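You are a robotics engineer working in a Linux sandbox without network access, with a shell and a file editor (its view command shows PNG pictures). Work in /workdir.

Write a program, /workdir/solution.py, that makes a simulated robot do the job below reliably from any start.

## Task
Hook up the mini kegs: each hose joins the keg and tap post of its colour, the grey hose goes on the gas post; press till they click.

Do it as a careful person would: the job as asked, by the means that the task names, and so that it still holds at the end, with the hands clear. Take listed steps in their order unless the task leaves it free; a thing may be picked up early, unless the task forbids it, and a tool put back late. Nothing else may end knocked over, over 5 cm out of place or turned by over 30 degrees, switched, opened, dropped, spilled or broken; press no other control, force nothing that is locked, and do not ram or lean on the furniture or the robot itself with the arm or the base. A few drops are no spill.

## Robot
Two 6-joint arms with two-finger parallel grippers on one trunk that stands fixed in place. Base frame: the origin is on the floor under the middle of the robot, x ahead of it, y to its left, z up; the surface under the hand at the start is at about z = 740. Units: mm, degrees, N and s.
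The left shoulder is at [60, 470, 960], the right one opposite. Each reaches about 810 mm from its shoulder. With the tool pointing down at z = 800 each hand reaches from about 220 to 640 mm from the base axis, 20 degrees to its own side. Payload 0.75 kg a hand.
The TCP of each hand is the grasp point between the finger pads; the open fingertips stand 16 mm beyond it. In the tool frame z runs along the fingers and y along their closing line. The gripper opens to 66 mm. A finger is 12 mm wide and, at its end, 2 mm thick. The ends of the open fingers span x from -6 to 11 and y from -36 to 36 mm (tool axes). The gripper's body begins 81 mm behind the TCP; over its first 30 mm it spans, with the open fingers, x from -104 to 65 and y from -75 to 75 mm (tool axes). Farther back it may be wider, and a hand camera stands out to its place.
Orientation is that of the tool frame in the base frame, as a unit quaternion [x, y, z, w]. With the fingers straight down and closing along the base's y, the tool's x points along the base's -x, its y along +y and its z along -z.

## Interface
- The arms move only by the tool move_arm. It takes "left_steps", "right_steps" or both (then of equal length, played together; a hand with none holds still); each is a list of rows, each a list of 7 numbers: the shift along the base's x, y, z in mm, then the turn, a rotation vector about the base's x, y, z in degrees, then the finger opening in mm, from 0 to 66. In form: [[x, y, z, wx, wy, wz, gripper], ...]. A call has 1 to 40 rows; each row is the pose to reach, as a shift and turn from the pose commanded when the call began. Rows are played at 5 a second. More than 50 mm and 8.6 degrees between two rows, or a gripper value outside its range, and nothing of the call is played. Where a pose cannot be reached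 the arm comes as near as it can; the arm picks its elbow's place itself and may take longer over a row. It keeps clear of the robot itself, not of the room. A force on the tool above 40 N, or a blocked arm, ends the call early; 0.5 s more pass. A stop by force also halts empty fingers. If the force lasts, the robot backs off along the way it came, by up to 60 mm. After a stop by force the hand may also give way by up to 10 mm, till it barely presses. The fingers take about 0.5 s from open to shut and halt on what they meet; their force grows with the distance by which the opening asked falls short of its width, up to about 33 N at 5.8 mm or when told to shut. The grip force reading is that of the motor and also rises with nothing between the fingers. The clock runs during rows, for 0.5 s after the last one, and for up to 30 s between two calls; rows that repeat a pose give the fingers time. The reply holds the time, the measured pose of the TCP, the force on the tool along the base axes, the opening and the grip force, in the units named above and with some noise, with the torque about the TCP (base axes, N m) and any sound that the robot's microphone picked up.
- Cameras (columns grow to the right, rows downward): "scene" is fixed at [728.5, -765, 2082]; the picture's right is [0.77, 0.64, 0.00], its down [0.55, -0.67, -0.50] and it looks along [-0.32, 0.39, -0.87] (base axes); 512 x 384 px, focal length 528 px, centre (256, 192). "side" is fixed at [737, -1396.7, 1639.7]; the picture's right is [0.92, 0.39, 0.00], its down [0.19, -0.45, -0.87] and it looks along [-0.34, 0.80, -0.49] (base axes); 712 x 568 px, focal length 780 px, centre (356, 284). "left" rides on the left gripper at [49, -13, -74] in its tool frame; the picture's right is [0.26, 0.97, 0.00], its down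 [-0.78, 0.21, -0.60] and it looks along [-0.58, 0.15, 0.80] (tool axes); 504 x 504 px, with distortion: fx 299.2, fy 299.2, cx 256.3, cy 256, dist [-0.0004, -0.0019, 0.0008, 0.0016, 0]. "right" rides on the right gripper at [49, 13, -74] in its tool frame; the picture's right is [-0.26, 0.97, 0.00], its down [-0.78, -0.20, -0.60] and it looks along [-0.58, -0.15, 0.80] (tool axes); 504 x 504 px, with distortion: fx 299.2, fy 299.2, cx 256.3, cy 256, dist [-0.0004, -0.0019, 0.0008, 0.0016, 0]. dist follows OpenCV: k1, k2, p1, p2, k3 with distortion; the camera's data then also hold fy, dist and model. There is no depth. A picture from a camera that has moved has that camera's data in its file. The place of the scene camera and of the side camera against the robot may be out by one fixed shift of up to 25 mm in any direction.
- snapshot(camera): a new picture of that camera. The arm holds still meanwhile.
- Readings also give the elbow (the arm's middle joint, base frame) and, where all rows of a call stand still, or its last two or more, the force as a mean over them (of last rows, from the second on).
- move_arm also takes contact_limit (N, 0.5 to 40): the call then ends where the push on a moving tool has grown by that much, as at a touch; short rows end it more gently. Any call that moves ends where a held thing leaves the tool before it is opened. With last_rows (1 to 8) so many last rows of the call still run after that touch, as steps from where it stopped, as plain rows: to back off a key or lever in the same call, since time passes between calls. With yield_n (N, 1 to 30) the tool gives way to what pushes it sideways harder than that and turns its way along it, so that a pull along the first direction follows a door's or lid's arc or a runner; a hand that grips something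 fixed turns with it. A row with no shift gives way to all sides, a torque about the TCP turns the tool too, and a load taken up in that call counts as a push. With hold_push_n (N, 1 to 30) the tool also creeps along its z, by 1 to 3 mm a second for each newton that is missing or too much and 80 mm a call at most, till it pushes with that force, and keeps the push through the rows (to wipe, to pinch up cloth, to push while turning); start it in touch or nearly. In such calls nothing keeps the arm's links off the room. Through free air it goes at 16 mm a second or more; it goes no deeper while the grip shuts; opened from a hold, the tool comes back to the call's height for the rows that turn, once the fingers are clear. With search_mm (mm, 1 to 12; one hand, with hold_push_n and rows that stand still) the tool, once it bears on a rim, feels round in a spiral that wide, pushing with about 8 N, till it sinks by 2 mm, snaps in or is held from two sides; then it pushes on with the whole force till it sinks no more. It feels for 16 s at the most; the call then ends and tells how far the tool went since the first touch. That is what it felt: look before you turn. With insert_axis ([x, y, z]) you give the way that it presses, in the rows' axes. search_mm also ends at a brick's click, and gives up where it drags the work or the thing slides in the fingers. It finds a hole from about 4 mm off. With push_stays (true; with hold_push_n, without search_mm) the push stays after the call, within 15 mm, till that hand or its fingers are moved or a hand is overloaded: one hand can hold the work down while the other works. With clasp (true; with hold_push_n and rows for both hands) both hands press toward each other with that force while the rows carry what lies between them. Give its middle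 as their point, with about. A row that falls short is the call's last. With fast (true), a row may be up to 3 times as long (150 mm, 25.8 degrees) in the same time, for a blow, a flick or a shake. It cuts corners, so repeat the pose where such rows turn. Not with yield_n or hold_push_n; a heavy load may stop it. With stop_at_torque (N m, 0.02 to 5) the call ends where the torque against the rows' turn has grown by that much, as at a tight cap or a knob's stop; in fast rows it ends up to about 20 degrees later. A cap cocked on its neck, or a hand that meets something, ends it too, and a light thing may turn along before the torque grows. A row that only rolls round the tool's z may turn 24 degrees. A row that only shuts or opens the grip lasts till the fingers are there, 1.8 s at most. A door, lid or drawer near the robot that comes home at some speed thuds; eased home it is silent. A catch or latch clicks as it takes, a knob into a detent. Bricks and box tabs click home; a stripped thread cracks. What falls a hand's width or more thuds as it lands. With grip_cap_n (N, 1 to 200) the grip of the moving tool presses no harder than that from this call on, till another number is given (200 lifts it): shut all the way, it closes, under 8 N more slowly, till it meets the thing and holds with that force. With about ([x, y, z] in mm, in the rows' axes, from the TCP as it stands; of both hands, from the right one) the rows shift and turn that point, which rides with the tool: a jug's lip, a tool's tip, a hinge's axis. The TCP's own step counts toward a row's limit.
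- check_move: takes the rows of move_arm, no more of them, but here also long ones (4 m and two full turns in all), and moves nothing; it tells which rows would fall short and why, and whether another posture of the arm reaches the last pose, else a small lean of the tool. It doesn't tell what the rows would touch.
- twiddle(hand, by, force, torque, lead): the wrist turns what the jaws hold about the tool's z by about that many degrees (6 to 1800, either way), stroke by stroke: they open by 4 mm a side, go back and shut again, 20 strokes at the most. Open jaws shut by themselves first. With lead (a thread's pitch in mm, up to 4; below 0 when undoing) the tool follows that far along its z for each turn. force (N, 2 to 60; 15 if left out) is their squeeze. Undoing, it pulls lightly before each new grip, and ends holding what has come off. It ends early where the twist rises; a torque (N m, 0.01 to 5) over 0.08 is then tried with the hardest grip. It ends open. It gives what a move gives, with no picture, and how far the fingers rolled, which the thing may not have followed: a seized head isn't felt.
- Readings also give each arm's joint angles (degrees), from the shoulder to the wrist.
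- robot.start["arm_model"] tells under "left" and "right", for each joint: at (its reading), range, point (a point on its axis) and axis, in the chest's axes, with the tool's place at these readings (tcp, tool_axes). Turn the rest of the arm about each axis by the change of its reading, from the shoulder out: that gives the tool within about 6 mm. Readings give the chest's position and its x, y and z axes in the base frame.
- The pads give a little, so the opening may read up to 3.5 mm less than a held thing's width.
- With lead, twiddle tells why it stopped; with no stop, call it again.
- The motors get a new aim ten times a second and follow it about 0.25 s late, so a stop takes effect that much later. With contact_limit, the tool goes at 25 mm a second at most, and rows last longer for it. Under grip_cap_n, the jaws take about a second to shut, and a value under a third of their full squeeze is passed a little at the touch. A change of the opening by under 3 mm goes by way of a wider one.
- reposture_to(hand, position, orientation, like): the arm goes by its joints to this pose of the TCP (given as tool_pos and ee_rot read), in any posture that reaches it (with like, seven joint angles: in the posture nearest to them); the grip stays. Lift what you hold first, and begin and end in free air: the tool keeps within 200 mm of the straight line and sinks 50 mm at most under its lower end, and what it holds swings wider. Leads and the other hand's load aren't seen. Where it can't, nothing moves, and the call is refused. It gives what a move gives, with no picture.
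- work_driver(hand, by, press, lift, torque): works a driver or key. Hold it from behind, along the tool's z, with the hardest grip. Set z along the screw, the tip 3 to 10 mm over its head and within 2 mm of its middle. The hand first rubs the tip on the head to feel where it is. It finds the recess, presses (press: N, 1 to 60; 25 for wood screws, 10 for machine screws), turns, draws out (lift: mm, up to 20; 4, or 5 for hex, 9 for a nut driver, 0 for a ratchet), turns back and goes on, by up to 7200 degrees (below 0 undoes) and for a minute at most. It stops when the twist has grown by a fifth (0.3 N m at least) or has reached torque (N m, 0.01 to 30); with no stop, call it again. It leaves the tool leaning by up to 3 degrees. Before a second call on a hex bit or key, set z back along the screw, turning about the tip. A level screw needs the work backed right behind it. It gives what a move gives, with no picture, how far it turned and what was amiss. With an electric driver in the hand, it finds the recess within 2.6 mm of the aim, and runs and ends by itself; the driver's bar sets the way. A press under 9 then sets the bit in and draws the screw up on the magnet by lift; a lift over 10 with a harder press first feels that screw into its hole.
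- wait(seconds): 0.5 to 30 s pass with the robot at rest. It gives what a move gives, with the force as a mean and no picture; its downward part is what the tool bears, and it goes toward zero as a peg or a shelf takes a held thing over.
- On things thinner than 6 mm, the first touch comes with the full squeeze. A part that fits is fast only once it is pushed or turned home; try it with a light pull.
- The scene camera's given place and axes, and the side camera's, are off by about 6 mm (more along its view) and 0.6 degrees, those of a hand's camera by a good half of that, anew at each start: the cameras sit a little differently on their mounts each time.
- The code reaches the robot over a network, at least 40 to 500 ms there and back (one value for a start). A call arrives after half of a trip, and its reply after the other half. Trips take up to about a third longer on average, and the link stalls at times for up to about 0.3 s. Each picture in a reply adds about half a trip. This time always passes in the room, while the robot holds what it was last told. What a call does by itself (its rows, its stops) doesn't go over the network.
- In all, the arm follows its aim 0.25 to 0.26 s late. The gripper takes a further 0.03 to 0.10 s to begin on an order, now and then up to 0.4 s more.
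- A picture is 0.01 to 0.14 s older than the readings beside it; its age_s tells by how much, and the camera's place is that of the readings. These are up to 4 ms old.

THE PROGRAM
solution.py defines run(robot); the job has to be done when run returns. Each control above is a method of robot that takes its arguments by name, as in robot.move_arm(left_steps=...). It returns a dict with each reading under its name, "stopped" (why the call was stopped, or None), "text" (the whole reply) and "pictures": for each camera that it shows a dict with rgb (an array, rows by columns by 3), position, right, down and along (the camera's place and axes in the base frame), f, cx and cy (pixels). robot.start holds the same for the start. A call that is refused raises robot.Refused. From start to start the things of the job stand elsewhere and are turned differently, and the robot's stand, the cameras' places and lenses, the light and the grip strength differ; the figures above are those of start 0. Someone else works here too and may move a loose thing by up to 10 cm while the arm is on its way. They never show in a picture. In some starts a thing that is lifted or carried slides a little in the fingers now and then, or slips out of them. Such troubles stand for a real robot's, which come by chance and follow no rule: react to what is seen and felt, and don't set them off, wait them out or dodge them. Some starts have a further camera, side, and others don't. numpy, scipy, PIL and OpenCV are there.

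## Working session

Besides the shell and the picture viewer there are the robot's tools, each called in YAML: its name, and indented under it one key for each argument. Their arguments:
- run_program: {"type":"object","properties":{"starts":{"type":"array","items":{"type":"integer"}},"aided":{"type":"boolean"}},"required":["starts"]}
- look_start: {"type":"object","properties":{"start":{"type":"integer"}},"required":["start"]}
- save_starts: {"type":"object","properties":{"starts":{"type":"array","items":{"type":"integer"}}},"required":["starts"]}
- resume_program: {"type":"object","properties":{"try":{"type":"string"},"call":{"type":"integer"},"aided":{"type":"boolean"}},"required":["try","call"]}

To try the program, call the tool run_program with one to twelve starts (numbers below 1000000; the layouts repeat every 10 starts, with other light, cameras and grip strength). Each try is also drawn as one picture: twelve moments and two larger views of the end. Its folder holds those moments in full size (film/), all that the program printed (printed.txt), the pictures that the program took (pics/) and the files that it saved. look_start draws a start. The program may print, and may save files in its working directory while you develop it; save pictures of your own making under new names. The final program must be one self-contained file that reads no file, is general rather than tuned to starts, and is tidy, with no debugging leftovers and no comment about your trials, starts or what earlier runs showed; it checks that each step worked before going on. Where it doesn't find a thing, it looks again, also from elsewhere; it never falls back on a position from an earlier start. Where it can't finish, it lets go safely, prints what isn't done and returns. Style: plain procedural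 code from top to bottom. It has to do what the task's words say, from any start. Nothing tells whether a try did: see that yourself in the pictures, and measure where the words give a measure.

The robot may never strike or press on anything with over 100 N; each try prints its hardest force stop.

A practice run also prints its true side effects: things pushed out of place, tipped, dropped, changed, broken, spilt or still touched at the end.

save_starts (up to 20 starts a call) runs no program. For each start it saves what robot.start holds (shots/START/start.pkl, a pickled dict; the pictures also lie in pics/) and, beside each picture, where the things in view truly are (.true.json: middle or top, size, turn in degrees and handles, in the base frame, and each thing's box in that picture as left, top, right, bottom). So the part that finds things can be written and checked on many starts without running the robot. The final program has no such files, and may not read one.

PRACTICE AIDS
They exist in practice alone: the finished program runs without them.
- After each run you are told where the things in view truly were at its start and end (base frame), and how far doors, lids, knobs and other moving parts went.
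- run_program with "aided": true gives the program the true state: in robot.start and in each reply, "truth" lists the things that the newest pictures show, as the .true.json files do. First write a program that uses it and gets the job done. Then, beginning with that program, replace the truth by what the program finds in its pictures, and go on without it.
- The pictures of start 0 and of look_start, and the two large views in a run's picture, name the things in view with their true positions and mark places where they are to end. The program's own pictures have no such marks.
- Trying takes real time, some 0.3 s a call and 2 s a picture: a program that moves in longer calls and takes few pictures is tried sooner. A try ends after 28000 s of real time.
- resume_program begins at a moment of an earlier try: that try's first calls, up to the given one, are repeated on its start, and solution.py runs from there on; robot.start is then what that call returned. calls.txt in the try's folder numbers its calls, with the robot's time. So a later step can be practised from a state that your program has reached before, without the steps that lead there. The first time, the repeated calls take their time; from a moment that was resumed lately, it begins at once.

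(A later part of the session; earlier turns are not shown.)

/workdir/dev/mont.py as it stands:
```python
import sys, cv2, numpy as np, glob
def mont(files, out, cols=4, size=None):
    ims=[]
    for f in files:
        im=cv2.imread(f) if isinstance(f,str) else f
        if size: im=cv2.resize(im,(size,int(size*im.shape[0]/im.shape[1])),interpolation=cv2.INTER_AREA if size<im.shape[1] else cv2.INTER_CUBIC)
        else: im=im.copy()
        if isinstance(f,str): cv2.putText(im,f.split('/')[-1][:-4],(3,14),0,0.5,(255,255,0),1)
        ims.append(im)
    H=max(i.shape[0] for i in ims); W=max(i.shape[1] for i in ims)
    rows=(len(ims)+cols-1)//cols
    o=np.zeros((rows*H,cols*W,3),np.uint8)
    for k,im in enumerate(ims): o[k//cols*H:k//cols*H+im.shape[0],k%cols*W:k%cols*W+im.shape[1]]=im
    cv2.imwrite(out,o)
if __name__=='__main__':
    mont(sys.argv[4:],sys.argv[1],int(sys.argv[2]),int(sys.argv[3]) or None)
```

```bash
cd /workdir && cut -c1-220 runs/024_start120/dbg.txt | head -260
```

```text
  45  stock 3.1s [17, 18, 19] red[318 247 761] t0 b147 m0.52; red[ 315 -315  762] t3 b69 m0.46; yel[304 210 764] t3 b-115 m0.54; yel[ 297 -350  762] t2 b-59 m0.49; blu[375 181 762] t0 b28 m0.58; blu[ 371 -379  763] t8 b6
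  45 ready 32s {'kr': [485, -44, 919], 'kb': [486, 218, 919], 'ky': [485, 88, 919], 'tr': [482, -174, 824], 'tb': [482, -243, 823], 'ty': [481, -313, 822], 'tg': [480, -384, 822]}
  90  stock 3.1s [20, 21, 22] red[318 247 762] t0 b147 m0.60; yel[304 210 764] t2 b-116 m0.55; blu[375 181 762] t1 b27 m0.51 | all 7
  90   hoses red n41 lead58 w115 c95; yel n34 lead17 w25 c146;
 116  stock 3.9s [23, 24, 25] red[ 315 -315  762] t2 b69 m0.54; yel[ 297 -350  762] t1 b-58 m0.44; blu[ 371 -379  763] t8 b69 m0.40; gre[ 339 -365  764] t11 b-38 m0.25 | all 7
 116   hoses red n41 lead12 w20 c166; yel n41 lead98 w146 c99; gre n23 lead-25 w-29 c181;
 135  stock 3.1s [26, 27, 28] red[ 315 -314  762] t2 b69 m0.55; yel[ 298 -349  762] t2 b-57 m0.54; blu[ 371 -378  763] t8 b69 m0.46; gre[ 338 -365  765] t11 b-36 m0.24 | all 7
 135   hoses blu n41 lead6 w15 c99; gre n32 lead-25 w-19 c113;
 153  stock 1.7s [29, 30, 31] red[318 246 762] t0 b147 m0.60; yel[303 210 763] t3 b-114 m0.64; blu[375 181 763] t1 b28 m0.54 | all 7
 153   hoses blu n41 lead-60 w-110 c208;
 179  stock 3.4s [32, 33, 34] red[ 315 -315  762] t2 b69 m0.53; yel[ 298 -350  763] t2 b-58 m0.42; blu[ 371 -379  763] t8 b70 m0.40; gre[ 339 -365  764] t12 b-37 m0.26 | all 7
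 179   hoses red n41 lead13 w23 c163; yel n41 lead100 w146 c92; gre n21 lead-25 w-30 c172;
 179 JOB 3.3s SLIDE tap red right (26, 0, 0, 0) 0.2 red[ 315 -315  762] t2 b69 m0.53 [49.5  7.2 -0. ]
 194   refit #35 [ 0.1 -0.1  0.6] q0.83
 200   grip 22.7
 209   LEFT red[ 364 -307  762] t2 b68 m0.00
 227  stock 3.8s [36, 37, 38] red[ 359 -309  766] t21 b66 m0.53; yel[ 332 -340  766] t26 b-52 m0.48; blu[ 400 -384  761] t0 b83 m0.35; gre[ 370 -368  766] t15 b-58 m0.23 | all 7
 227   hoses red n41 lead14 w32 c347; yel n41 lead70 w138 c137; gre n41 lead-20 w-4 c248;
 240  stock 2.9s [39, 40, 41] red[ 358 -309  765] t21 b66 m0.50; yel[ 309 -336  768] t35 b83 m0.33; blu[ 399 -383  761] t0 b84 m0.45; gre[ 370 -368  765] t15 b-57 m0.30 | all 7
 240   hoses blu n41 lead2 w5 c720; gre n36 lead-24 w-3 c266;
 254  stock 2.8s [42, 43, 44] red[ 358 -309  765] t21 b66 m0.52; yel[ 331 -340  766] t25 b-51 m0.48; blu[ 399 -383  761] t1 b83 m0.38; gre[ 370 -368  765] t15 b-58 m0.26 | all 7
 254   hoses red n41 lead14 w31 c620; yel n41 lead87 w139 c130; gre n23 lead-23 w-21 c220;
 254 JOB 2.9s SLIDE tap red right (27, 15, 0, 0) 4.9 red[ 358 -309  765] t21 b66 m0.52 [-48.7  30.9  -0. ]
 266   refit #45 [-0.3  0.4 -0.1] q0.93
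 271   grip 22.9
 281   LEFT red[ 308 -278  765] t23 b67 m0.00
 294  stock 3.5s [46, 47, 48] red[ 311 -290  765] t16 b61 m0.52; yel[ 306 -330  755] t88 b-87 m0.50; gre[ 375 -373  769] t42 b-90 m0.17 | all 7
 294   hoses red n41 lead10 w23 c97; yel n9 lead-12 w-12 c42;
 313  stock 2.1s [49, 50, 51] red[ 311 -290  765] t15 b61 m0.55; yel[ 306 -330  756] t87 b66 m0.53; blu[ 400 -383  761] t0 b84 m0.45; gre[ 370 -368  765] t15 b-57 m0.30 | all 7
 313   hoses blu n41 lead3 w5 c68; gre n33 lead-23 w-8 c73;
 313 JOB 2.8s STAND tap grey right (26, 0, 30, 0) 5.0 gre[ 370 -368  765] t15 b-57 m0.30 
 324   refit #52 [-0.2  0.2  0.6] q0.65
 330   grip 22.9
 331   hand #53 open22.9 pad[-0.   0.2 25.8] lean2 roll0.2 q0.80
 336   hand #54 open22.9 pad[ 0.2  0.4 25.6] lean2 roll-0.1 q0.91
 343   LEFT gre[ 347 -462  763] t1 b1 m0.00
 353  stock 3.1s [55, 56, 57] red[ 311 -289  765] t14 b61 m0.50; yel[ 306 -329  755] t90 b-104 m0.56; blu[ 399 -383  761] t0 b84 m0.51; gre[ 346 -461  764] t7 b-8 m0.43 | all 7
 353   hoses gre n36 lead-26 w-20 c30;
 368  stock 2.1s [58, 59, 60] red[ 318 -278  749] t96 b4 m0.20; yel[ 306 -330  755] t89 b77 m0.47; blu[ 399 -383  761] t0 b84 m0.52; gre[ 345 -462  764] t8 b-8 m0.36 | all 7
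 368   hoses blu n41 lead2 w5 c440;
 385  stock 2.5s [61, 62, 63] red[ 311 -290  765] t15 b61 m0.51; yel[ 306 -330  755] t88 b-89 m0.50; blu[ 400 -384  761] t0 b84 m0.48; gre[ 345 -462  762] t8 b-8 m0.37 | all 7
 385   hoses red n41 lead10 w24 c91; yel n8 lead-26 w-26 c33;
 403  stock 1.8s [64, 65, 66] red[ 312 -290  765] t15 b61 m0.56; yel[ 306 -330  756] t87 b-97 m0.47; blu[ 400 -383  761] t0 b84 m0.51; gre[ 346 -461  763] t8 b-9 m0.35 | all 7
 403   hoses blu n41 lead2 w5 c31;
 403 JOB 1.6s SEAT tap blue right (27, 15, 345, 0) 0.6 blu[ 400 -383  761] t0 b84 m0.51 
 412   refit #67 [-0.3  0.1  0.4] q0.89
 418   grip 22.8
 420   hand #68 open22.8 pad[-0.5  0.  25.8] lean15 roll0.1 q1.00
 425   hand #69 open22.7 pad[-0.4 -0.1 25.8] lean15 roll0.2 q0.98
 425   post [ 1.  -0.3  0.6] q0.95
 439   PRESS ok b150 [-1.9  0.6  2.9]19 [-1.9  0.6 -1.3]20 n8
 460  stock 1.5s [70, 71, 72] red[318 248 762] t0 b130 m0.62; yel[302 215 763] t0 b-118 m0.58; blu[375 182 763] t0 b36 m0.52 | all 6
 460   hoses blu n41 lead-55 w-130 c188;
 460 JOB 2.0s SEAT keg blue left (27, 30, 0, 0) 0.5 blu[375 182 763] t0 b36 m0.52 
 470   refit #73 [0.2 0.7 0.6] q0.96
 475   grip 22.7
 476   hand #74 open22.7 pad[-0.2 -0.2 28.3] lean30 roll0.2 q0.92
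 485   hand #75 open22.7 pad[-0.2 -0.2 28.4] lean30 roll0.3 q0.79
 485   post [-0.2 -0.4  1. ] q1.00
 496   PRESS ok b-105 [1.1 0.2 2. ]16 [ 1.   0.3 -1.9]17 n7
 519  stock 1.8s [76, 77, 78] red[ 307 -289  766] t20 b65 m0.53; yel[ 305 -330  754] t95 b-115 m0.41; gre[ 345 -461  763] t8 b-9 m0.40 | all 5
 519   hoses red n41 lead8 w20 c217; yel n12 lead1 w2 c64;
 519 JOB 1.2s SEAT tap red right (27, -20, 0, 0) 0.6 red[ 307 -289  766] t20 b65 m0.53 
 530   refit #79 [-0.1 -0.6  0.4] q0.76
 536   grip 22.9
 538   hand #80 open22.9 pad[-0.2 -0.1 27.3] lean-20 roll-0.1 q0.94
 543   hand #81 open22.9 pad[-0.3 -0.2 27. ] lean-19 roll-0.0 q0.76
 543   post [ 1.3 -0.2  0.1] q1.00
 554   PRESS MISS b135 [-0.5  3.8 15.6]8 n3
 558   hand #82 open22.9 pad[-0.3 -0.4 27.4] lean-20 roll0.2 q0.73
 558   post [ 1.3 -0.2  0.2] q1.00
 580   grip 27.7
 588   PRESS MISS b135 [-2.   3.8 15. ]10 [-4.2  8.6  5.2]21 [-5.3  8.4  5. ]20 [-6.3  8.1  4.2]23 [-7.3  7.9  3. ]36 [-7.9  7.6  3.3]2 [-7.9  7.7  3. ]14 [-9.   7.9  1.5]19 [-11.5   8.5  -1.4]25 [-21.5  11.3 -15.5]3 n20
 589     ! ['right'] row 6 (right hand): the held thing left the tool None [ 470.1 -167.8  868.1] 0.0
 589   settle off [ 6.8  0.4 31.5] (5, 12)
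 589   LOST red[ 474 -172  762] t0 b134 m0.00
 601  stock 1.5s [83, 84, 85]  | all 4
 601   hoses
 656  stock 3.3s [103, 104, 105] red[318 250 761] t0 b117 m0.50; yel[301 218 762] t0 b-125 m0.57; gre[ 345 -461  764] t6 b-10 m0.34 | all 3
 656 SEARCHED
 674  stock 1.9s [106, 107, 108] red[318 250 762] t0 b118 m0.61; yel[302 218 763] t1 b-127 m0.55 | all 3
 674   hoses red n41 lead52 w121 c120; yel n41 lead14 w29 c270;
 674 JOB 2.4s SEAT keg yellow left (27, 15, 180, 12) 0.9 yel[302 218 763] t1 b-127 m0.55 
 690   refit #109 [0.1 0.5 0.2] q0.87
 699   grip 23.1
 700   hand #110 open22.9 pad[ 1.5 -0.6 28.6] lean14 roll1.2 q0.89
 706   hand #111 open22.9 pad[ 1.6 -1.  28.8] lean14 roll1.8 q0.95
 706   post [-0.3 -0.9  0.2] q0.62
 722   PRESS ok b135 [-0.7  0.8  3.6]16 [-0.9  1.6 -0.1]17 n9
 741  stock 1.2s [112, 113, 114] red[318 249 762] t0 b116 m0.61 | all 2
 741   hoses red n41 lead56 w118 c66;
 741 JOB 1.1s SEAT keg red left (26, 45, 165, 0) 2.5 red[318 249 762] t0 b116 m0.61 
 749   refit #115 [-0.3 -0.3  1.2] q0.91
 756   grip 23.3
 758   hand #116 open23.3 pad[ 0.3 -0.2 25.7] lean45 roll0.2 q1.00
 764   hand #117 open23.3 pad[-0.6 -0.2 25.8] lean52 roll0.6 q0.97
 764   post [0. 0. 0.] q0.00
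 772   PRESS MISS b165 [-0.  -1.9 17.7]10 n3
 777   hand #118 open23.4 pad[-1.   0.2 26.2] lean52 roll0.5 q0.79
 777   post [0. 0. 0.] q0.00
 784   PRESS MISS b179 [-1.3 -0.7 17.2]9 n3
 787   hand #119 open23.4 pad[-1.   0.3 26.3] lean52 roll0.4 q0.73
 787   post [0. 0. 0.] q0.00
 808   grip 23.3
 818   PRESS MISS b179 [ 2.6  1.  12.8]5 [2.9 0.8 6.7]11 [2.8 1.  6.5]18 [2.6 1.5 5.4]26 [2.2 1.5 4.2]-2 [2.  1.3 4.8]-0 [1.8 1.7 4.3]13 [1.9 1.8 3.3]22 [1.6 2.1 2.3]29 n19
 822   hand #120 open22.8 pad[-3.2 -0.5 26.2] lean52 roll1.3 q0.62
 822   post [0. 0. 0.] q0.00
 841   grip 22.2
 851   PRESS MISS b179 [-0.3  1.3 14.6]3 [0.8 1.5 7.7]4 [0.7 1.6 7.3]14 [-0.7  2.2  4.1]20 [-2.6  2.6  0.6]-1 [-2.4  2.3  2.3]0 [-2.7  2.7  1.9]11 [-3.   3.   1.7]20 [-4.6  3.3 -1.6]26 n19
 860   hand #121 open21.3 pad[-12.2  -0.2  22.2] lean46 roll1.2 q0.97
 868   LEFT red[360 209 764] t6 b124 m0.00
 881  stock 1.3s [122, 123, 124] red[359 207 762] t0 b104 m0.61 | all 2
 881   hoses red n41 lead51 w114 c89;
 881 JOB 1.2s SEAT keg red left (26, 45, 180, 0) 1.9 red[359 207 762] t0 b104 m0.61 
 892   refit #125 [-0.3 -0.8  1.3] q0.93
 900   grip 23.0
 901   hand #126 open23.0 pad[-0.3  0.2 26.6] lean45 roll-0.1 q0.90
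 908   hand #127 open23.0 pad[-0.   0.4 26.2] lean45 roll-0.5 q0.60
 908   post [0. 0. 0.] q0.00
 926   PRESS ok b149 [1.1 0.5 4.2]20 [ 0.3  1.1 -0.2]25 n10
 942  stock 0.5s [128, 129, 130] gre[ 345 -461  764] t7 b-8 m0.40 | all 1
 942   hoses gre n31 lead-29 w-21 c29;
 942 JOB 1.7s SEAT tap grey right (27, 15, 165, 0) 0.5 gre[ 345 -461  764] t7 b-8 m0.40 
 953   refit #131 [ 0.4  0.4 -0.5] q0.91
 958   grip 22.8
 960   hand #132 open22.8 pad[-1.1  0.1 27.3] lean15 roll-0.1 q0.93
 967   hand #133 open22.8 pad[-1.1  0.2 27.6] lean15 roll-0.1 q0.98
 967   post [-0.7  0.2  0.6] q1.00
 979   PRESS ok b-135 [1.8 0.9 2.9]17 [ 0.4  0.1 -1.7]17 n8
 999  on grey [ 480 -383  822] [134, 135, 136] [ 0.6  0.5 -3.3] t3 m0.40
 999  on yellow [ 481 -313  822] [134, 135, 136] None
1010  on blue [ 481 -243  823] [137, 138, 139] [ 0.7 -0.1 -1.5] t0 m0.55
1010  on red [ 482 -173  823] [137, 138, 139] None
1017  on red [484 -43 918] [140, 141] [-0.1 -0.4  0.4] t1 m0.55
1037  on yellow [485  87 918] [142, 143] [-1.  -0.   0.3] t2 m0.56
1047  on blue [485 218 919] [144, 145, 146] [-0.4 -0.5 -0.8] t1 m0.55
1100  stock 3.8s [164, 165, 166] yel[ 420 -205  767] t28 b7 m0.25 | all 1
1100 SEARCHED
1120  stock 0.9s [167, 168, 169] red[253 -47 757] t86 b-14 m0.17; yel[ 420 -205  767] t27 b7 m0.36 | all 2
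1120   hoses yel n41 lead82 w111 c242;
1134  stock 1.4s [170, 171, 172]  | all 1
1134   hoses
1134 JOB 1.5s SEAT tap yellow right (26, 0, 15, 0) 0.3 yel[ 420 -205  767] t27 b7 m0.36 
1143   refit #173 [-2.5 -1.2 -0.2] q0.30
1143   take FAILED
1161  stock 0.6s [174, 175, 176] red[285 -50 766] t63 b-131 m0.16; yel[ 418 -200  767] t33 b1 m0.38 | all 2
1161   hoses yel n41 lead84 w120 c251;
1171  stock 1.3s [177, 178, 179]  | all 1
1171   hoses
1171 JOB 1.4s SEAT tap yellow right (27, 15, 0, 0) 0.5 yel[ 418 -200  767] t33 b1 m0.38 
1180   refit #180 [-2.   0.1  1. ] q0.82
1186     ! ['right'] row 5 (right hand):  42 N  None [ 404.  -174.4  808.9] 43.4
1186   settle off [  7.5 -16.4 -29.2] (1.5, 1.2)
1190   take FAILED
1203  stock 0.4s [181, 182, 183] red[ 433 -164  769] t17 b117 m0.40; yel[ 413 -201  757] t85 b-36 m0.36 | all 2
1203   hoses red n19 lead9 w24 c294; yel n31 lead-43 w-113 c322;
1203 JOB 1.3s SEAT tap red right (26, 0, 330, -24) 6.1 red[ 433 -164  769] t17 b117 m0.40 
1212   refit #184 [-0.1 -0.3  0.5] q0.62
1218   settle off [ 2.4 -1.8  0.9] (1.5, 1.2)
1220   grip 28.3
1224   take FAILED
1232     ! ['right'] None thud [ 418.  -112.9  972.4] 66.0
1239  stock 1.2s [185, 186, 187] red[ 439 -134  785] t66 b-168 m0.37 | all 1
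1239   hoses red n41 lead10 w-10 c383;
1295  stock 3.3s [205, 206, 207] red[ 440 -134  782] t59 b-162 m0.20; yel[ 429 -142  760] t75 b117 m0.16 | all 2
1295 SEARCHED
1314  stock 1.1s [208, 209, 210]  | all 0
1314   hoses
1332  on grey [ 480 -383  822] [211, 212, 213] [ 0.5  0.2 -2.3] t1 m0.43
1332  on yellow [ 481 -313  822] [211, 212, 213] None
1352  on blue [ 481 -243  823] [214, 215, 216] [ 0.9  0.1 -1.6] t1 m0.53
1352  on red [ 482 -173  823] [214, 215, 216] None
1359  on red [484 -43 918] [217, 218] [-0.1 -0.5  0.6] t1 m0.55
1379  on yellow [485  87 918] [219, 220] [-1.1  0.2  0.8] t1 m0.54
1389  on blue [485 218 919] [221, 222, 223] [-0.3 -0.3 -1.1] t0 m0.55
1442  stock 3.7s [241, 242, 243] red[ 439 -121  768] t38 b-67 m0.14; yel[ 429 -143  759] t75 b-177 m0.16 | all 2
1442 SEARCHED
1461  stock 1.6s [244, 245, 246] red[ 438 -133  785] t65 b-167 m0.38 | all 1
1461   hoses red n41 lead7 w-49 c431;
1461 JOB 0.5s SEAT tap red right (26, 45, 75, 0) 7.2 red[ 438 -133  785] t65 b-167 m0.38 
1472   refit #247 [ 1.8 -1.1 -0.2] q0.71
1478     ! ['right'] row 5 (right hand):  54 N  None [ 421.7 -133.8  810.6] 44.7
1478   settle off [ 13.7 -12.8 -18.8] (1.5, 1.2)
1483   take FAILED
1497  stock 0.9s [248, 249, 250]  | all 0
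1497   hoses
1548  stock 3.8s [268, 269, 270] red[ 439 -138  778] t70 b-179 m0.25; yel[ 426 -143  756] t89 b95 m0.23 | all 2
1548 SEARCHED
1568  stock 1.3s [271, 272, 273] red[ 438 -137  779] t73 b-179 m0.44; yel[ 426 -142  756] t88 b92 m0.14 | all 2
1568   hoses red n31 lead13 w10 c247; yel n8 lead41 w41 c194;
1568 JOB 1.0s STAND tap yellow right (7, -90, 180, 0) 16.6 yel[ 426 -142  756] t88 b92 m0.14 
1587   refit #274 [-1.2  1.2  0. ] q0.06
1587   take FAILED
1598  stock 1.5s [275, 276, 277] red[ 438 -139  776] t65 b179 m0.33; yel[ 426 -141  755] t97 b-66 m0.14 | all 2
1598   hoses red n41 lead8 w-10 c203; yel n41 lead-38 w-106 c123;
1598 JOB None ['red[ 438 -139  776] t65 b179 m0.33', 'yel[ 426 -141  755] t97 b-66 m0.14']
1622  on grey [ 480 -383  822] [278, 279, 280] [ 0.6  0.6 -2.1] t1 m0.40
1622  on yellow [ 481 -313  822] [278, 279, 280] None
1642  on blue [ 481 -243  823] [281, 282, 283] [ 1.1 -0.1 -1.4] t2 m0.57
1642  on red [ 482 -173  823] [281, 282, 283] None
1649  on red [484 -43 918] [284, 285] [-0.1 -0.3  0.7] t1 m0.54
1670  on yellow [485  87 918] [286, 287] [-1.  -0.1  0.7] t1 m0.55
1679  on blue [485 218 919] [288, 289, 290] [-0.  -0.4 -1. ] t0 m0.54
1688 END real 1957s pics 291 seated 5
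```

View /workdir/runs/024_start120/film.png

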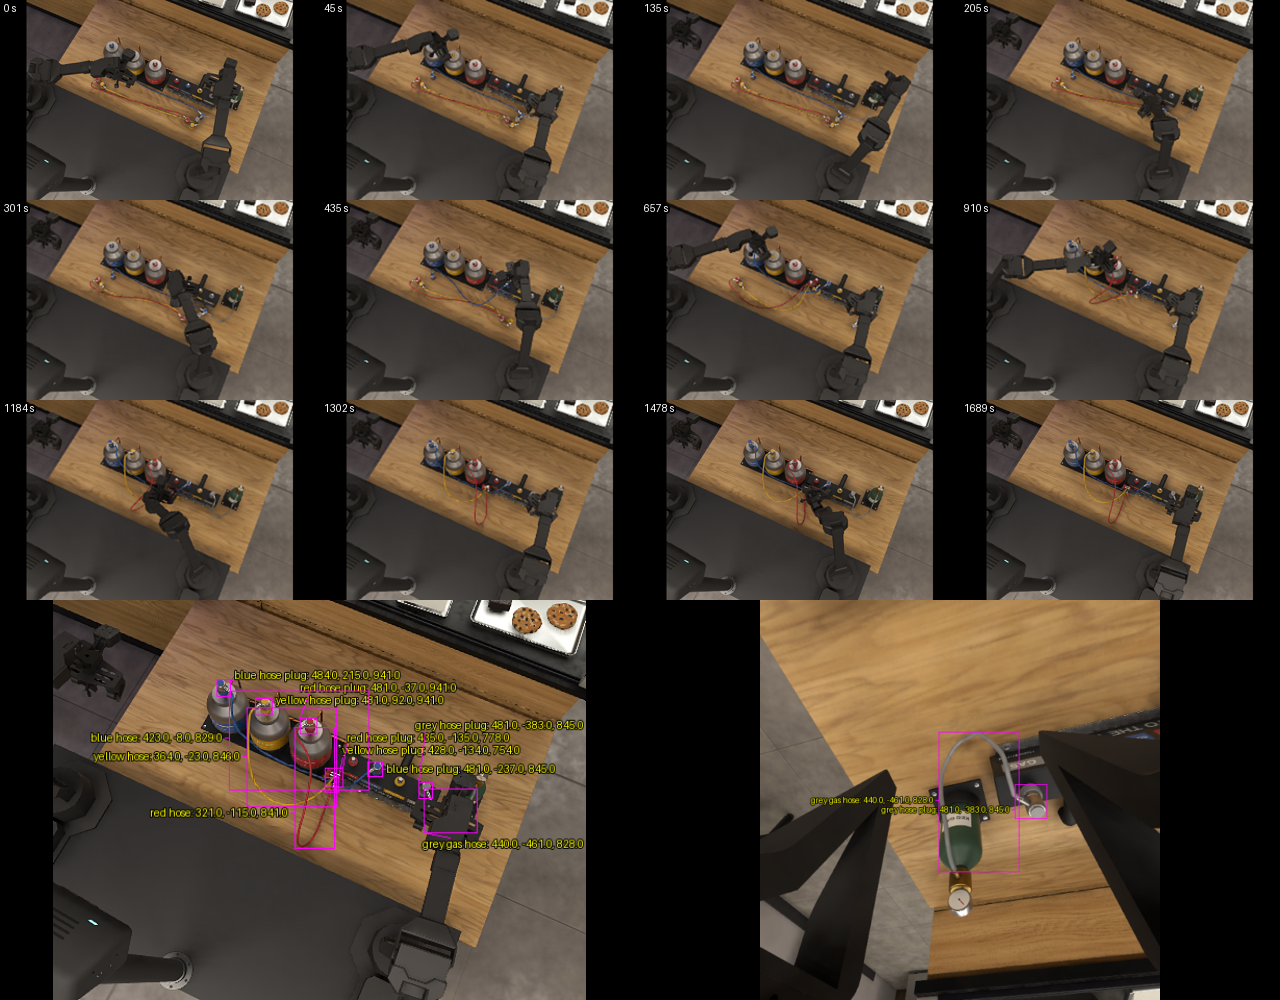

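```bash
cd /workdir && cat dev/lib.py && cat dev/show.py && ls runs/024_start120/pics | wc -l
```

```text
import pickle, sys, glob, time
sys.path.insert(0,'/workdir/dev')
for _f in sorted(glob.glob('/workdir/src/p*.py')): exec(compile(open(_f).read(),_f,'exec'))
from mont import mont
np.set_printoptions(precision=1,suppress=True,linewidth=200)
def unpack(views):
    for v in views: v['rgb']=cv2.imdecode(v['rgb'],1)
    return views
def regain(arms,V):
    for h in HANDS: arms[h]['gain']=colour_gain([v for v in V[:20] if v['hand']==h]); arms[h]['sounds']=[]
    for v in V: v['gain']=arms[v['hand']]['gain']
def load(n):
    arms,views,truth=pickle.load(open(f'/workdir/cache/survey{n}.pkl','rb'))
    regain(arms,unpack(views)); return arms,views,truth
def true_plugs(truth):
    out=[]
    for t in truth:
        if 'plug' in t['name']:
            b=towards(t['yaw']-90); out.append((t['name'].split()[0],np.array(t['centre'])-4.5*b,t['yaw']-90,t['tilt']))
    return out
def bgr(v): return np.ascontiguousarray(v['rgb'][...,::-1])
def crop(v,p,half=60,size=220):
    px=project(v,p); s=v['focal'][0]/np.linalg.norm(v['camera'][0]-p)*half; k=size/2/s
    M=np.array([[k,0,size/2-px[0]*k],[0,k,size/2-px[1]*k]])
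    return cv2.warpAffine(bgr(v),M,(size,size),flags=cv2.INTER_CUBIC),lambda P:(project(v,P)*k+M[:,2])
def draw_plug(im,f,pl,col=(0,255,0)):
    for part in (COLLAR,CAP):
        cv2.polylines(im,[cv2.convexHull((f(rims(pl['place'],pl['axis'],part))*8).astype(np.int32))],True,col,1,cv2.LINE_AA,3)
    if pl.get('barb') is not None:
        b=pl['place']+32*pl['axis']; cv2.polylines(im,[(f(np.array([b+12*pl['barb'],b+35*pl['barb']]))*8).astype(np.int32)],False,(255,0,255),1,cv2.LINE_AA,3)
def load_run(name):
    arms,posts,V=pickle.load(open(glob.glob(f'/workdir/runs/{name}*/views.pkl')[0],'rb'))
    for v in V: v['rgb']=cv2.imdecode(v['rgb'],1)
    if arms and 'gain' not in arms['left']: regain(arms,V)
    return arms,posts,V
def mark(v,plugs):
    im=bgr(v).copy()
    for p in plugs:
        if project(v,middle(p)).min()>0: draw_plug(im,lambda P:project(v,P),p)
    cv2.putText(im,str(v.get('n','')),(5,20),0,.7,(255,255,0),2)
    return im
HC=[(40,40,255),(0,220,255),(255,120,30),(200,200,200)]
def cloud(P,C,spot,half=110,k=1.5,plugs=()):
    n=int(2*half*k); top=np.zeros((n,n,3),np.uint8)+30; side=np.zeros((int(150*k),n,3),np.uint8)+50
    for i in np.argsort(P[:,2]):
        p=P[i]-spot; cv2.circle(top,(int(n/2-p[1]*k),int(n/2-p[0]*k)),2,tuple(c*(.45+.55*min(1,(P[i,2]-TABLE)/70)) for c in HC[C[i]]),-1)
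        cv2.circle(side,(int(n/2-p[1]*k),int(side.shape[0]-(P[i,2]-TABLE)*k-3)),2,HC[C[i]],-1)
    for pl in plugs:
        draw_plug(top,lambda Q:n/2-(Q-spot)[...,1::-1]*k,pl); draw_plug(side,lambda Q:np.stack([n/2-(Q-spot)[...,1]*k,side.shape[0]-3-(Q[...,2]-TABLE)*k],-1),pl)
    return np.vstack([top,side])
# python dev/show.py RUN 1,2,3 [cols] [size]
exec(open('/workdir/dev/lib.py').read())
arms,posts,V=load_run(sys.argv[1])
ns=[int(x) for x in sys.argv[2].split(',')]
cols=int(sys.argv[3]) if len(sys.argv)>3 else 3
ims=[]
for n in ns:
    im=bgr(V[n]).copy(); cv2.putText(im,str(n),(5,20),0,.7,(255,255,0),2); ims.append(im)
while len(ims)%cols: ims.append(ims[0]*0)
out=np.vstack([np.hstack(ims[i:i+cols]) for i in range(0,len(ims),cols)])
if len(sys.argv)>4: out=cv2.resize(out,None,fx=float(sys.argv[4]),fy=float(sys.argv[4]),interpolation=cv2.INTER_AREA)
cv2.imwrite('/workdir/v/a.png',out)
598
```

```bash
cd /workdir && cat src/p5_plan.py
```

```text
# ---------------------------------------------------------------- keeping clear
# A solid is a box with a rounded rim: its middle, its axes, its half sizes and the radius added around its z.

def rod(foot, axis, length, radius):
    return np.array([*(foot + axis * length / 2), *across(axis)[0], *across(axis)[1], *axis, 0, 0, length / 2, radius])


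def block(centre, axes, half):
    return np.array([*centre, *axes.T.ravel(), half[0] - 8, half[1] - 8, half[2], 8])


def clearances(points, solids):
    """The distance of each point from the nearest of some solids; below zero where it lies within one."""
    axes = solids[:, 3:12].reshape(-1, 3, 3)
    local = np.abs(axes @ points.T - axes @ solids[:, :3, None]) - solids[:, 12:15, None]
    side = np.sqrt(np.maximum(local[:, 0], 0) ** 2 + np.maximum(local[:, 1], 0) ** 2) - solids[:, 15:]
    outside = np.sqrt(np.maximum(side, 0) ** 2 + np.maximum(local[:, 2], 0) ** 2)
    return np.min(outside + np.minimum(np.maximum(side, local[:, 2]), 0), axis=0)


def clearance(points, solids):
    return clearances(points, solids).min()


def row_axes(posts):
    """Level axes of the row of posts: away from the robot, from the taps to the kegs, up."""
    return rot_z(heading(posts['keg', 'blue'] - posts['tap', 'grey']) - 90)


def fixed_solids(posts):
    """Kegs, manifold, posts and gas bottle, placed by the posts, and the robot's own platform."""
    axes, flat = row_axes(posts), np.array([1, 1, 0])
    taps = np.array([place for (kind, _), place in posts.items() if kind == 'tap']) * flat + TABLE * UP
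    kegs = np.array([place for (kind, _), place in posts.items() if kind == 'keg']) * flat + TABLE * UP
    length = np.ptp(taps @ axes[:, 1]) / 2 + 42
    bottle = posts['tap', 'grey'] * flat + TABLE * UP + axes @ [47, -116, 0]
    return np.array([block(taps.mean(0) + 35 * UP, axes, (25, length, 35)), rod(bottle, UP, 125, 38), rod(bottle, UP, 215, 24),
                     block([0, 0, TABLE + 115], np.eye(3), (205, 600, 28))]
                    + [rod(keg, UP, height, radius) for keg in kegs for height, radius in ((118, 56), (135, 46), (166, 33))]
                    + [rod(place - 15 * UP, UP, 15, RING[2]) for place in posts.values()]
                    + [rod(place, UP, NIPPLE[1], NIPPLE[2]) for place in posts.values()])


def plug_solids(plug):
    """A plug's barb with the start of its hose, its collar and its body."""
    return np.array([rod(plug['place'] + BARB_HEIGHT * plug['axis'], plug['barb'], 40, 4),
                     rod(plug['place'], plug['axis'], COLLAR[1], COLLAR[2]), rod(plug['place'], plug['axis'], CAP[1], BODY[2])])


def box_points(low, high, step=22.0):
    grid = np.stack(np.meshgrid(*[np.linspace(a, b, int((b - a) / step) + 2) for a, b in zip(low, high)]), -1).reshape(-1, 3)
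    return grid[np.any((grid == low) | (grid == high), axis=1)]


def finger_points(opening):
    corners = np.array([finger_corners(side, opening, length)[1] for side in (-1, 1) for length in (0, 5, 11, 18, 26, 36, 48, 62, 78)])
    return np.concatenate([corners, (corners + corners[:, [1, 0, 3, 2]])[:, ::2] / 2], 1).reshape(-1, 3)


# The hand behind its fingers: rail, camera, bracket and motor.
HAND = np.concatenate([box_points((-20, -75, -100), (20, 75, -75)), box_points((40, -32, -95), (62, 32, -72)),
                       box_points((-104, -30, -140), (-45, 30, -100), 35), box_points((-40, -30, -200), (25, 30, -110), 45)])
OPENING = 45.0
FINGERS = finger_points(OPENING)


def arm_points(arm, q, pose):
    """Points on the hand behind its fingers and on the underside of the forearm."""
    wrist = pose[0] - arm['tool'] * pose[1][:, 2]
    elbow = arm['shoulder'] + arm['upper'] * (rot_z(arm['sign'] * q[0]) @ rot_y(q[1] + arm['crank']))[:, 2]
    return np.concatenate([pose[0] + HAND @ pose[1].T, np.linspace(wrist, elbow, 10)[:7] - 35 * UP])


def retreat(pose, distance):
    """The pose from which the fingers come down on a plug, and to which they leave it."""
    return pose[0] + distance * unit(UP - pose[1][:, 2]), pose[1]


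def draw_back(pose):
    """The shift that gets flat fingers out from under a hose before they rise."""
    return -90 * ramp(pose[1][2, 2], -0.55, -0.35) * pose[1][:, 2]


def pose_cost(arm, pose, solids):
    """How awkward it is to bring the open fingers to a pose; infinite if out of reach or if anything is in the way."""
    joints, above = joints_for(arm, pose), joints_for(arm, retreat(pose, 60))
    if joints is None or above is None:
        return np.inf
    body, fingers = arm_points(arm, joints, pose), pose[0] + FINGERS @ pose[1].T
    lift = retreat(pose, 1)[0] - pose[0]
    near = solids[np.linalg.norm(solids[:, :2] - pose[0][:2], axis=1) < 330]
    room = min(body[:, 2].min() - TABLE, clearance(np.concatenate([body, body + 55 * lift + draw_back(pose)]), solids))
    tight = clearance(np.concatenate([fingers, fingers + 20 * lift, fingers + 45 * lift]), near) if len(near) else 99
    low = fingers[:, 2].min() - TABLE
    if room < 5 or tight < 1 or low < 0.5:
        return np.inf
    bend = min(joints[2], above[2]) - arm['crank']
    return (3 * ramp(room, 22, 5) ** 2 + 3 * ramp(tight, 9, 1) ** 2 + ramp(low, 5, 0) + 2 * ramp(bend, 45, 16) ** 2
            + ramp(joints[4], 35, 14) + 0.5 * ramp(abs(joints[5]), 90, 170) + 1.5 * ramp(abs(joints[3]), 35, 150))


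# ---------------------------------------------------------------- choosing what to do

# Ways to hold a plug: how far above its mouth, the lean of the fingers against its axis, and what that costs.
HOLDS = [(27, -20, 0.5), (26, 0, 0.0), (27, 15, 0.0), (27, 30, 0.2), (26, 45, 0.5), (25, 58, 1.2),
         (9, 45, 2.0), (8, 55, 2.2), (7, 70, 2.6), (7, 90, 3.0), (7, -90, 3.5), (7, -70, 3.5), (8, -55, 3.5), (9, -45, 3.5)]
SIDE_TILTS = [(0, 0.0), (-12, 0.7), (12, 0.7), (-24, 2.2), (24, 2.2)]
STAND_COST = 3.0
HOSE_LENGTH = 595.0


def is_upright(plug):
    return plug['axis'][2] > 0.8


def grasp_pose(plug, grasp):
    """The tool pose of a grasp, and how the plug then sits in the tool frame."""
    height, lean, azimuth, side = grasp
    first = plug['barb'] if is_upright(plug) else unit(plug['axis'] * plug['axis'][2] - UP)
    frame = np.array([first, np.cross(plug['axis'], first), plug['axis']]).T @ rot_z(azimuth)
    level = frame @ rot_y(180 - lean)
    axes = turn(frame[:, 0] * side) @ level
    held = dict(colour=plug['colour'], axis=level.T @ plug['axis'], barb=level.T @ plug['barb'], lead=plug['lead'],
                width=2 * (BODY if height > COLLAR[1] else COLLAR)[2])
    held['place'] = PAD - height * held['axis']
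    return (plug['place'] + (height + abs(side) / 8) * plug['axis'] - axes @ PAD, axes), held


def grasp_cost(work, plug, pose, held):
    """A grasp should leave the barb free, catch no hose, and differ from those that have failed."""
    if pose[1][2, 2] > -0.4:
        return np.inf
    shut = FINGERS - np.sign(FINGERS) * [0, (OPENING - held['width']) / 2, 0]
    coming = FINGERS + 12 * (retreat(pose, 1)[0] - pose[0]) @ pose[1]
    room = clearance(np.concatenate([shut, (shut + FINGERS) / 2, FINGERS, coming]), plug_solids(held)[:1])
    x, y, back = np.abs((plug['cloud'] - pose[0]) @ pose[1] - [3, 0, 19]).T
    level = ((plug['cloud'] - pose[0]) @ pose[1][:, 2] < 19) & (x < 7 + 0.27 * back) & (y > held['width'] / 2 - 2)
    pinched, pushed = np.sum(level & (y < OPENING / 2 + 1)), np.sum(level & (y < OPENING / 2 + 3 + 0.44 * back))
    failures = sum(np.linalg.norm(pose[0] - place) < 25 and np.trace(pose[1].T @ axes) > 2.8 for place, axes in work['failed'])
    cost = 2 * ramp(room, 8, 0) ** 2 + 2 * ramp(pinched, 1, 20) + 0.7 * ramp(pushed, 1, 30) + 1.5 * failures
    return cost if room > 0.5 else np.inf


def spin(arm, pose):
    """The heading of the fingers' closing line, counted on through whole turns of the wrist."""
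    q = inverse(arm, pose)
    rough = 90 + arm['sign'] * (q[0] - q[5])
    return rough + wrap(heading(pose[1][:, 1]) - rough)


def hose_winding(work, plug, arm, pose):
    """How an upright plug's hose is wound round it, for a hand that takes it at a pose."""
    anchor = np.mean([plug['hose'][-1], *other_ends(work, plug)], axis=0)
    wound = bearings(plug, np.vstack([plug['hose'], anchor]))[-1]
    return (anchor, heading(anchor - plug['place']), wound + spin(arm, pose)) if is_upright(plug) else None


def winding_cost(held, spot, spun):
    """A hose that gets wound round its plug comes under the mouth."""
    if held['winding'] is None:
        return 0.0
    anchor, bearing, wound = held['winding']
    wound += wrap(heading(anchor - spot) - bearing) - spun
    return 4 * ramp(abs(wound - 0.6 * held['lead']), 80, 200) + 3 * ramp(abs(wound), 150, 220)


def upright_pose(held, spot, azimuth):
    """The tool pose that stands a held plug on a spot with its barb towards `azimuth`."""
    axes = rot_z(azimuth) @ np.array([held['barb'], np.cross(held['axis'], held['barb']), held['axis']])
    return spot - axes @ held['place'], axes


def obstacles(work, without=None):
    plugs = [plug for plug in [*work['plugs'], *work['seated'].values()] if plug is not without]
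    return np.concatenate([work['fixed'], *map(plug_solids, plugs)])


def without_post(solids, post):
    return solids[(np.linalg.norm(solids[:, :2] - post[:2], axis=1) > 8) | (solids[:, 2] < post[2] - 12)]


def barb_cost(work, key, azimuth, lead):
    """A hose should leave its post to the front, and keep off the posts that are still free."""
    ends = work['posts'][key] + np.array([50 * towards(azimuth), 55 * towards(azimuth + lead)])
    free = [place for other, place in work['posts'].items() if other != key and other not in work['seated']]
    return (1.2 * ramp(towards(azimuth + 0.6 * lead) @ row_axes(work['posts'])[:, 0], -1, 0.8) ** 1.5
            + sum(2 * ramp(np.linalg.norm((ends - place)[:, :2], axis=1).min(), 55, 25) for place in free))


def best_seat(work, arm, held, key, memo):
    """The cost of the best way to put a held plug on a post, and the barb's azimuth for it."""
    post, axes = work['posts'][key], upright_pose(held, UP, 0)[1]
    offset, hold = heading(axes[:, 1]), (arm['hand'], *np.round([*held['place'], *held['axis']], 2))
    if hold not in memo:
        solids = without_post(obstacles(work), post)
        poses = {way: upright_pose(held, post, way - offset) for way in range(0, 360, 15)}
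        memo[hold] = [(way, cost + 5 * ramp(axes[2, 2], -0.55, 0), spin(arm, pose))
                      for way, pose in poses.items() if (cost := pose_cost(arm, pose, solids)) < np.inf]
    return min([(cost + barb_cost(work, key, way - offset, held['lead']) + winding_cost(held, post, spun), way - offset)
                for way, cost, spun in memo[hold]], default=(np.inf, 0))


def post_for(work, plug):
    """The post that a loose plug belongs on: of a hose's two plugs, the one further along the row goes to the keg."""
    free = [key for key in work['posts'] if key[1] == plug['colour'] and key not in work['seated']]
    twins = [other for other in work['plugs'] if other['colour'] == plug['colour'] and other is not plug]
    if len(free) == 2 and twins:
        return 'keg' if (middle(plug) - middle(twins[0])) @ row_axes(work['posts'])[:, 1] > 0 else 'tap', plug['colour']
    return min(free, key=lambda key: np.linalg.norm(work['posts'][key] - middle(plug)))


def other_ends(work, plug):
    """The middle of the plug at the other end of a plug's hose, in a list that is empty if there is none."""
    return [middle(other) for other in [*work['plugs'], *work['seated'].values()]
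            if other['colour'] == plug['colour'] and other is not plug]


def drag_cost(ends, spot):
    """The cost of taking a plug so far that its hose drags the other end along."""
    return sum(4 * ramp(np.linalg.norm(end - spot), 470, 620) for end in ends)


def hose_ends(work, colour, loose):
    """Where the ends of a hose are while only these plugs are still loose."""
    ends = {key: place for key, place in work['posts'].items() if key[1] == colour}
    return ends | {post_for(work, plug): middle(plug) for plug in loose if plug['colour'] == colour}


def covering(work, plug, loose, spot):
    """How surely a plug's hose sweeps or covers a spot when the plug goes to its post, from 0 to 1."""
    key = post_for(work, plug)
    post, ends = work['posts'][key], hose_ends(work, plug['colour'], loose)
    last = sum(other['colour'] == plug['colour'] for other in loose) == 1
    slack = HOSE_LENGTH - max(np.linalg.norm(end - post) for other, end in ends.items() if other != key) if last else 0
    swept = np.array([post, *ends.values()], np.float32)[:, :2].copy()
    return ramp(cv2.pointPolygonTest(swept, (float(spot[0]), float(spot[1])), True) + 0.2 * slack, -50, 0)


def order_costs(work, loose, memo):
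    """For each loose plug, the least that the hoses disturb each other in all if it is the next to be connected."""
    state = tuple(map(id, loose))
    if state not in memo:
        memo[state] = []
        for plug in loose:
            key, others = post_for(work, plug), [other for other in loose if other['colour'] != plug['colour']]
            ends = [end for other, end in hose_ends(work, plug['colour'], loose).items() if other != key]
            hoses = [spot for colour in {other['colour'] for other in others}
                     for spot in np.linspace(*hose_ends(work, colour, loose).values(), 5)[1:4]]
            memo[state].append(sum(3 * covering(work, plug, loose, middle(other)) for other in others)
                               + sum(0.3 * covering(work, plug, loose, spot) for spot in hoses) + drag_cost(ends, work['posts'][key])
                               + min(order_costs(work, [other for other in loose if other is not plug], memo), default=0))
    return memo[state]


def in_the_way(work, spot):
    """How surely one of the drink hoses will sweep or cover a spot."""
    loose = [plug for plug in work['plugs'] if plug['colour'] != 'grey']
    return max([covering(work, plug, state, spot) for plug in loose for state in (loose, [plug])], default=0)


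def free_spots(work, plug, key):
    """Open places on the table where a plug can be stood for a better grasp, best first, each with its cost."""
    post, axes = work['posts'][key], row_axes(work['posts'])
    spots = (post * [1, 1, 0] + TABLE * UP) + level_grid((-190, -120), (-300, 301), 0, 20).reshape(-1, 3) @ axes.T
    others = [other for other in work['plugs'] if other is not plug]
    hoses = sum(level_colours(plug['views'], (spots + 3 * UP + 12 * towards(angle))[None].astype(np.float32))[0].max(1)
                for angle in range(0, 360, 45))
    costs = [np.linalg.norm(spot - plug['place']) / 200 + np.linalg.norm((spot - post)[:2]) / 300 + drag_cost(other_ends(work, plug), spot)
             + sum(6 * ramp(np.linalg.norm((middle(other) + 15 * other['barb'] - spot)[:2]), 95, 45) for other in others)
             + (6 * in_the_way(work, spot) if plug['colour'] == 'grey' else 0) + 3 * ramp(spot[0], 345, 300)
             for spot in spots] + np.minimum(hoses, 1.5)
    return [(costs[k], spots[k]) for k in np.argsort(costs)[[0, 2, 5, 9, 14, 20, 30, 45]]]


def in_room(held, pose):
    """A held plug in the base frame, for a given tool pose."""
    return dict(held, place=pose[0] + pose[1] @ held['place'], axis=pose[1] @ held['axis'], barb=pose[1] @ held['barb'])


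def best_stand(work, arm, held, plug, key, spots):
    """The cost and the tool pose of the best way to put a held plug down: upright if it can be, else lying."""
    solids, best = obstacles(work, plug), (np.inf, None)
    shoulder = work['arms']['left' if key[0] == 'keg' else 'right']['shoulder']
    lean = np.degrees(np.arctan2(-held['axis'][0], -held['axis'][2]))
    for cost, spot in spots:
        inward = heading(unit(shoulder - spot) - 0.5 * row_axes(work['posts'])[:, 0])
        ways = [(extra, upright_pose(held, spot + 2 * UP, inward + change))
                for change, extra in ((0, 0), (-30, 0.3), (30, 0.3), (180, 1), (-60, 1.2), (60, 1.2), (150, 1.4), (210, 1.4))]
        for change in (0, -35, 35, -70, 70):
            axes = leaning(inward + change + 180 * (lean < 0), np.clip(lean - np.copysign(90, lean), -25, 35))
            lying = in_room(held, (np.zeros(3), axes))
            lowest = min(underside(lying['place'], lying['axis']), (FINGERS @ axes.T)[:, 2].min() - 3)
            ways.append((9 + abs(change) / 50, (spot + (2 - lowest) * UP, axes)))
        for extra, pose in ways:
            if cost + extra < best[0] and (total := cost + extra + pose_cost(arm, pose, solids)) < best[0]:
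                best = min(best, (total + winding_cost(held, spot, spin(arm, pose)), pose), key=lambda way: way[0])
    return best


def ways_to_take(work, plug, limit):
    """All grasps of a plug that cost less than `limit`, the cheapest first."""
    solids, picks = obstacles(work, plug), []
    for height, lean, base in HOLDS:
        for side, extra in SIDE_TILTS if is_upright(plug) and height > COLLAR[1] else SIDE_TILTS[:1]:
            for azimuth in range(0, 360, 15) if base + extra < limit else ():
                grasp = (height, lean, azimuth, side)
                pose, held = grasp_pose(plug, grasp)
                own = base + extra + grasp_cost(work, plug, pose, held)
                for arm in work['arms'].values():
                    if own < limit and (cost := own + pose_cost(arm, pose, solids)) < limit:
                        picks.append(dict(cost=cost, arm=arm, grasp=grasp, pose=pose, plug=plug,
                                          held=dict(held, winding=hose_winding(work, plug, arm, pose))))
    return sorted(picks, key=lambda pick: pick['cost'])


def plan_plug(work, plug, limit, may_seat):
    """The cheapest job under `limit` that takes a plug to its post, or to a better place on the table; else None."""
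    key, picks, memo, best = post_for(work, plug), ways_to_take(work, plug, limit), {}, None
    for pick in picks if may_seat else ():
        if pick['cost'] < limit and (cost := pick['cost'] + best_seat(work, pick['arm'], pick['held'], key, memo)[0]) < limit:
            best, limit = dict(pick, kind='seat', key=key, cost=cost), cost
    extra = STAND_COST + 2 * work['stood'].count(key)
    picks = [pick for pick in picks if pick['cost'] + extra < limit]
    spots = free_spots(work, plug, key) if picks else []
    for pick in picks[:6] + picks[6:60:4]:
        if pick['cost'] + extra < limit:
            cost = pick['cost'] + extra + 0.5 * best_stand(work, pick['arm'], pick['held'], plug, key, spots)[0]
            if cost < limit:
                best, limit = dict(pick, kind='stand', key=key, cost=cost), cost
    return best


def untangling_slides(work):
    """Slides over the table that would free a hose which is wedged in another plug: the plug, its shift and a cost."""
    for plug in work['plugs']:
        for other in work['plugs']:
            hose, offsets = plug['hose'], plug['hose'] - other['place']
            gaps = np.linalg.norm(offsets[:, :2], axis=1) + 99 * (offsets[:, 2] > CAP[1] + 6)
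            k = np.argmin(gaps)
            if other['colour'] != plug['colour'] and is_upright(other) and gaps[k] < 11 and k < len(hose) - 4:
                along = heading(hose[k + 4] - hose[max(k - 4, 0)])
                for angle in (-120, -90, -60, 60, 90, 120):
                    way, aslant = towards(along + angle), abs(np.sin(np.radians(angle)))
                    cost = 3 * (1 - aslant) - 0.1 * offsets[k] @ way
                    yield plug, way * (55 + 0.9 * k) / aslant, cost
                    if offsets[k, 2] < BARB_HEIGHT - 8:
                        yield other, -way * 50 / aslant, cost


def plan_slide(work):
    """The cheapest job that frees a wedged hose; None if there is none, or no way to do it."""
    best, limit, picks = None, 14.0, {}
    for plug, change, cost in untangling_slides(work):
        key, solids = post_for(work, plug), obstacles(work, plug)
        shape = np.vstack([rims(plug['place'], plug['axis'], COLLAR)[::5], rims(plug['place'], plug['axis'], BODY)[::5], plug['hose'][:1]])
        cost += sum(2 * ramp(clearance(shape + share * change, solids), 10, -8) for share in (0.35, 0.7, 1.0))
        cost += 6 * ramp(plug['place'][0] + change[0], 300, 250) + 5 * work['slid'].count(key)
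        if cost < limit and id(plug) not in picks:
            picks[id(plug)] = [pick for pick in ways_to_take(work, plug, 8) if pick['grasp'][0] > COLLAR[1]][:60]
        for pick in picks.get(id(plug), ()):
            goal = (pick['pose'][0] + change + 3 * UP, pick['pose'][1])
            if cost + pick['cost'] < limit and (total := cost + pick['cost'] + pose_cost(pick['arm'], goal, solids)) < limit:
                best, limit = dict(pick, kind='slide', key=key, cost=total, change=change), total
    return best


def choose_job(work):
    """What to do next: the plug whose hose disturbs the others least. The gas comes last, but may be set aside early."""
    drinks = [plug for plug in work['plugs'] if plug['colour'] != 'grey']
    costs = order_costs(work, drinks, {})
    queue = [(2 * (cost - min(costs)) + 3 * work['refused'].count(post_for(work, plug)), plug, True) for cost, plug in zip(costs, drinks)]
    for plug in work['plugs']:
        if plug['colour'] == 'grey':
            queue.append((30.0, plug, True))
            if drinks and (in_the_way(work, middle(plug)) > 0.6 or min(gap(plug, other) for other in drinks) < 60):
                queue.append((-7.0, plug, False))
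    best, limit = None, 70.0
    for rank, plug, may_seat in sorted(queue, key=lambda entry: entry[0]):
        job = plan_plug(work, plug, limit - rank, may_seat) if rank < limit else None
        if job:
            best, limit = job, rank + job['cost']
    return best
```

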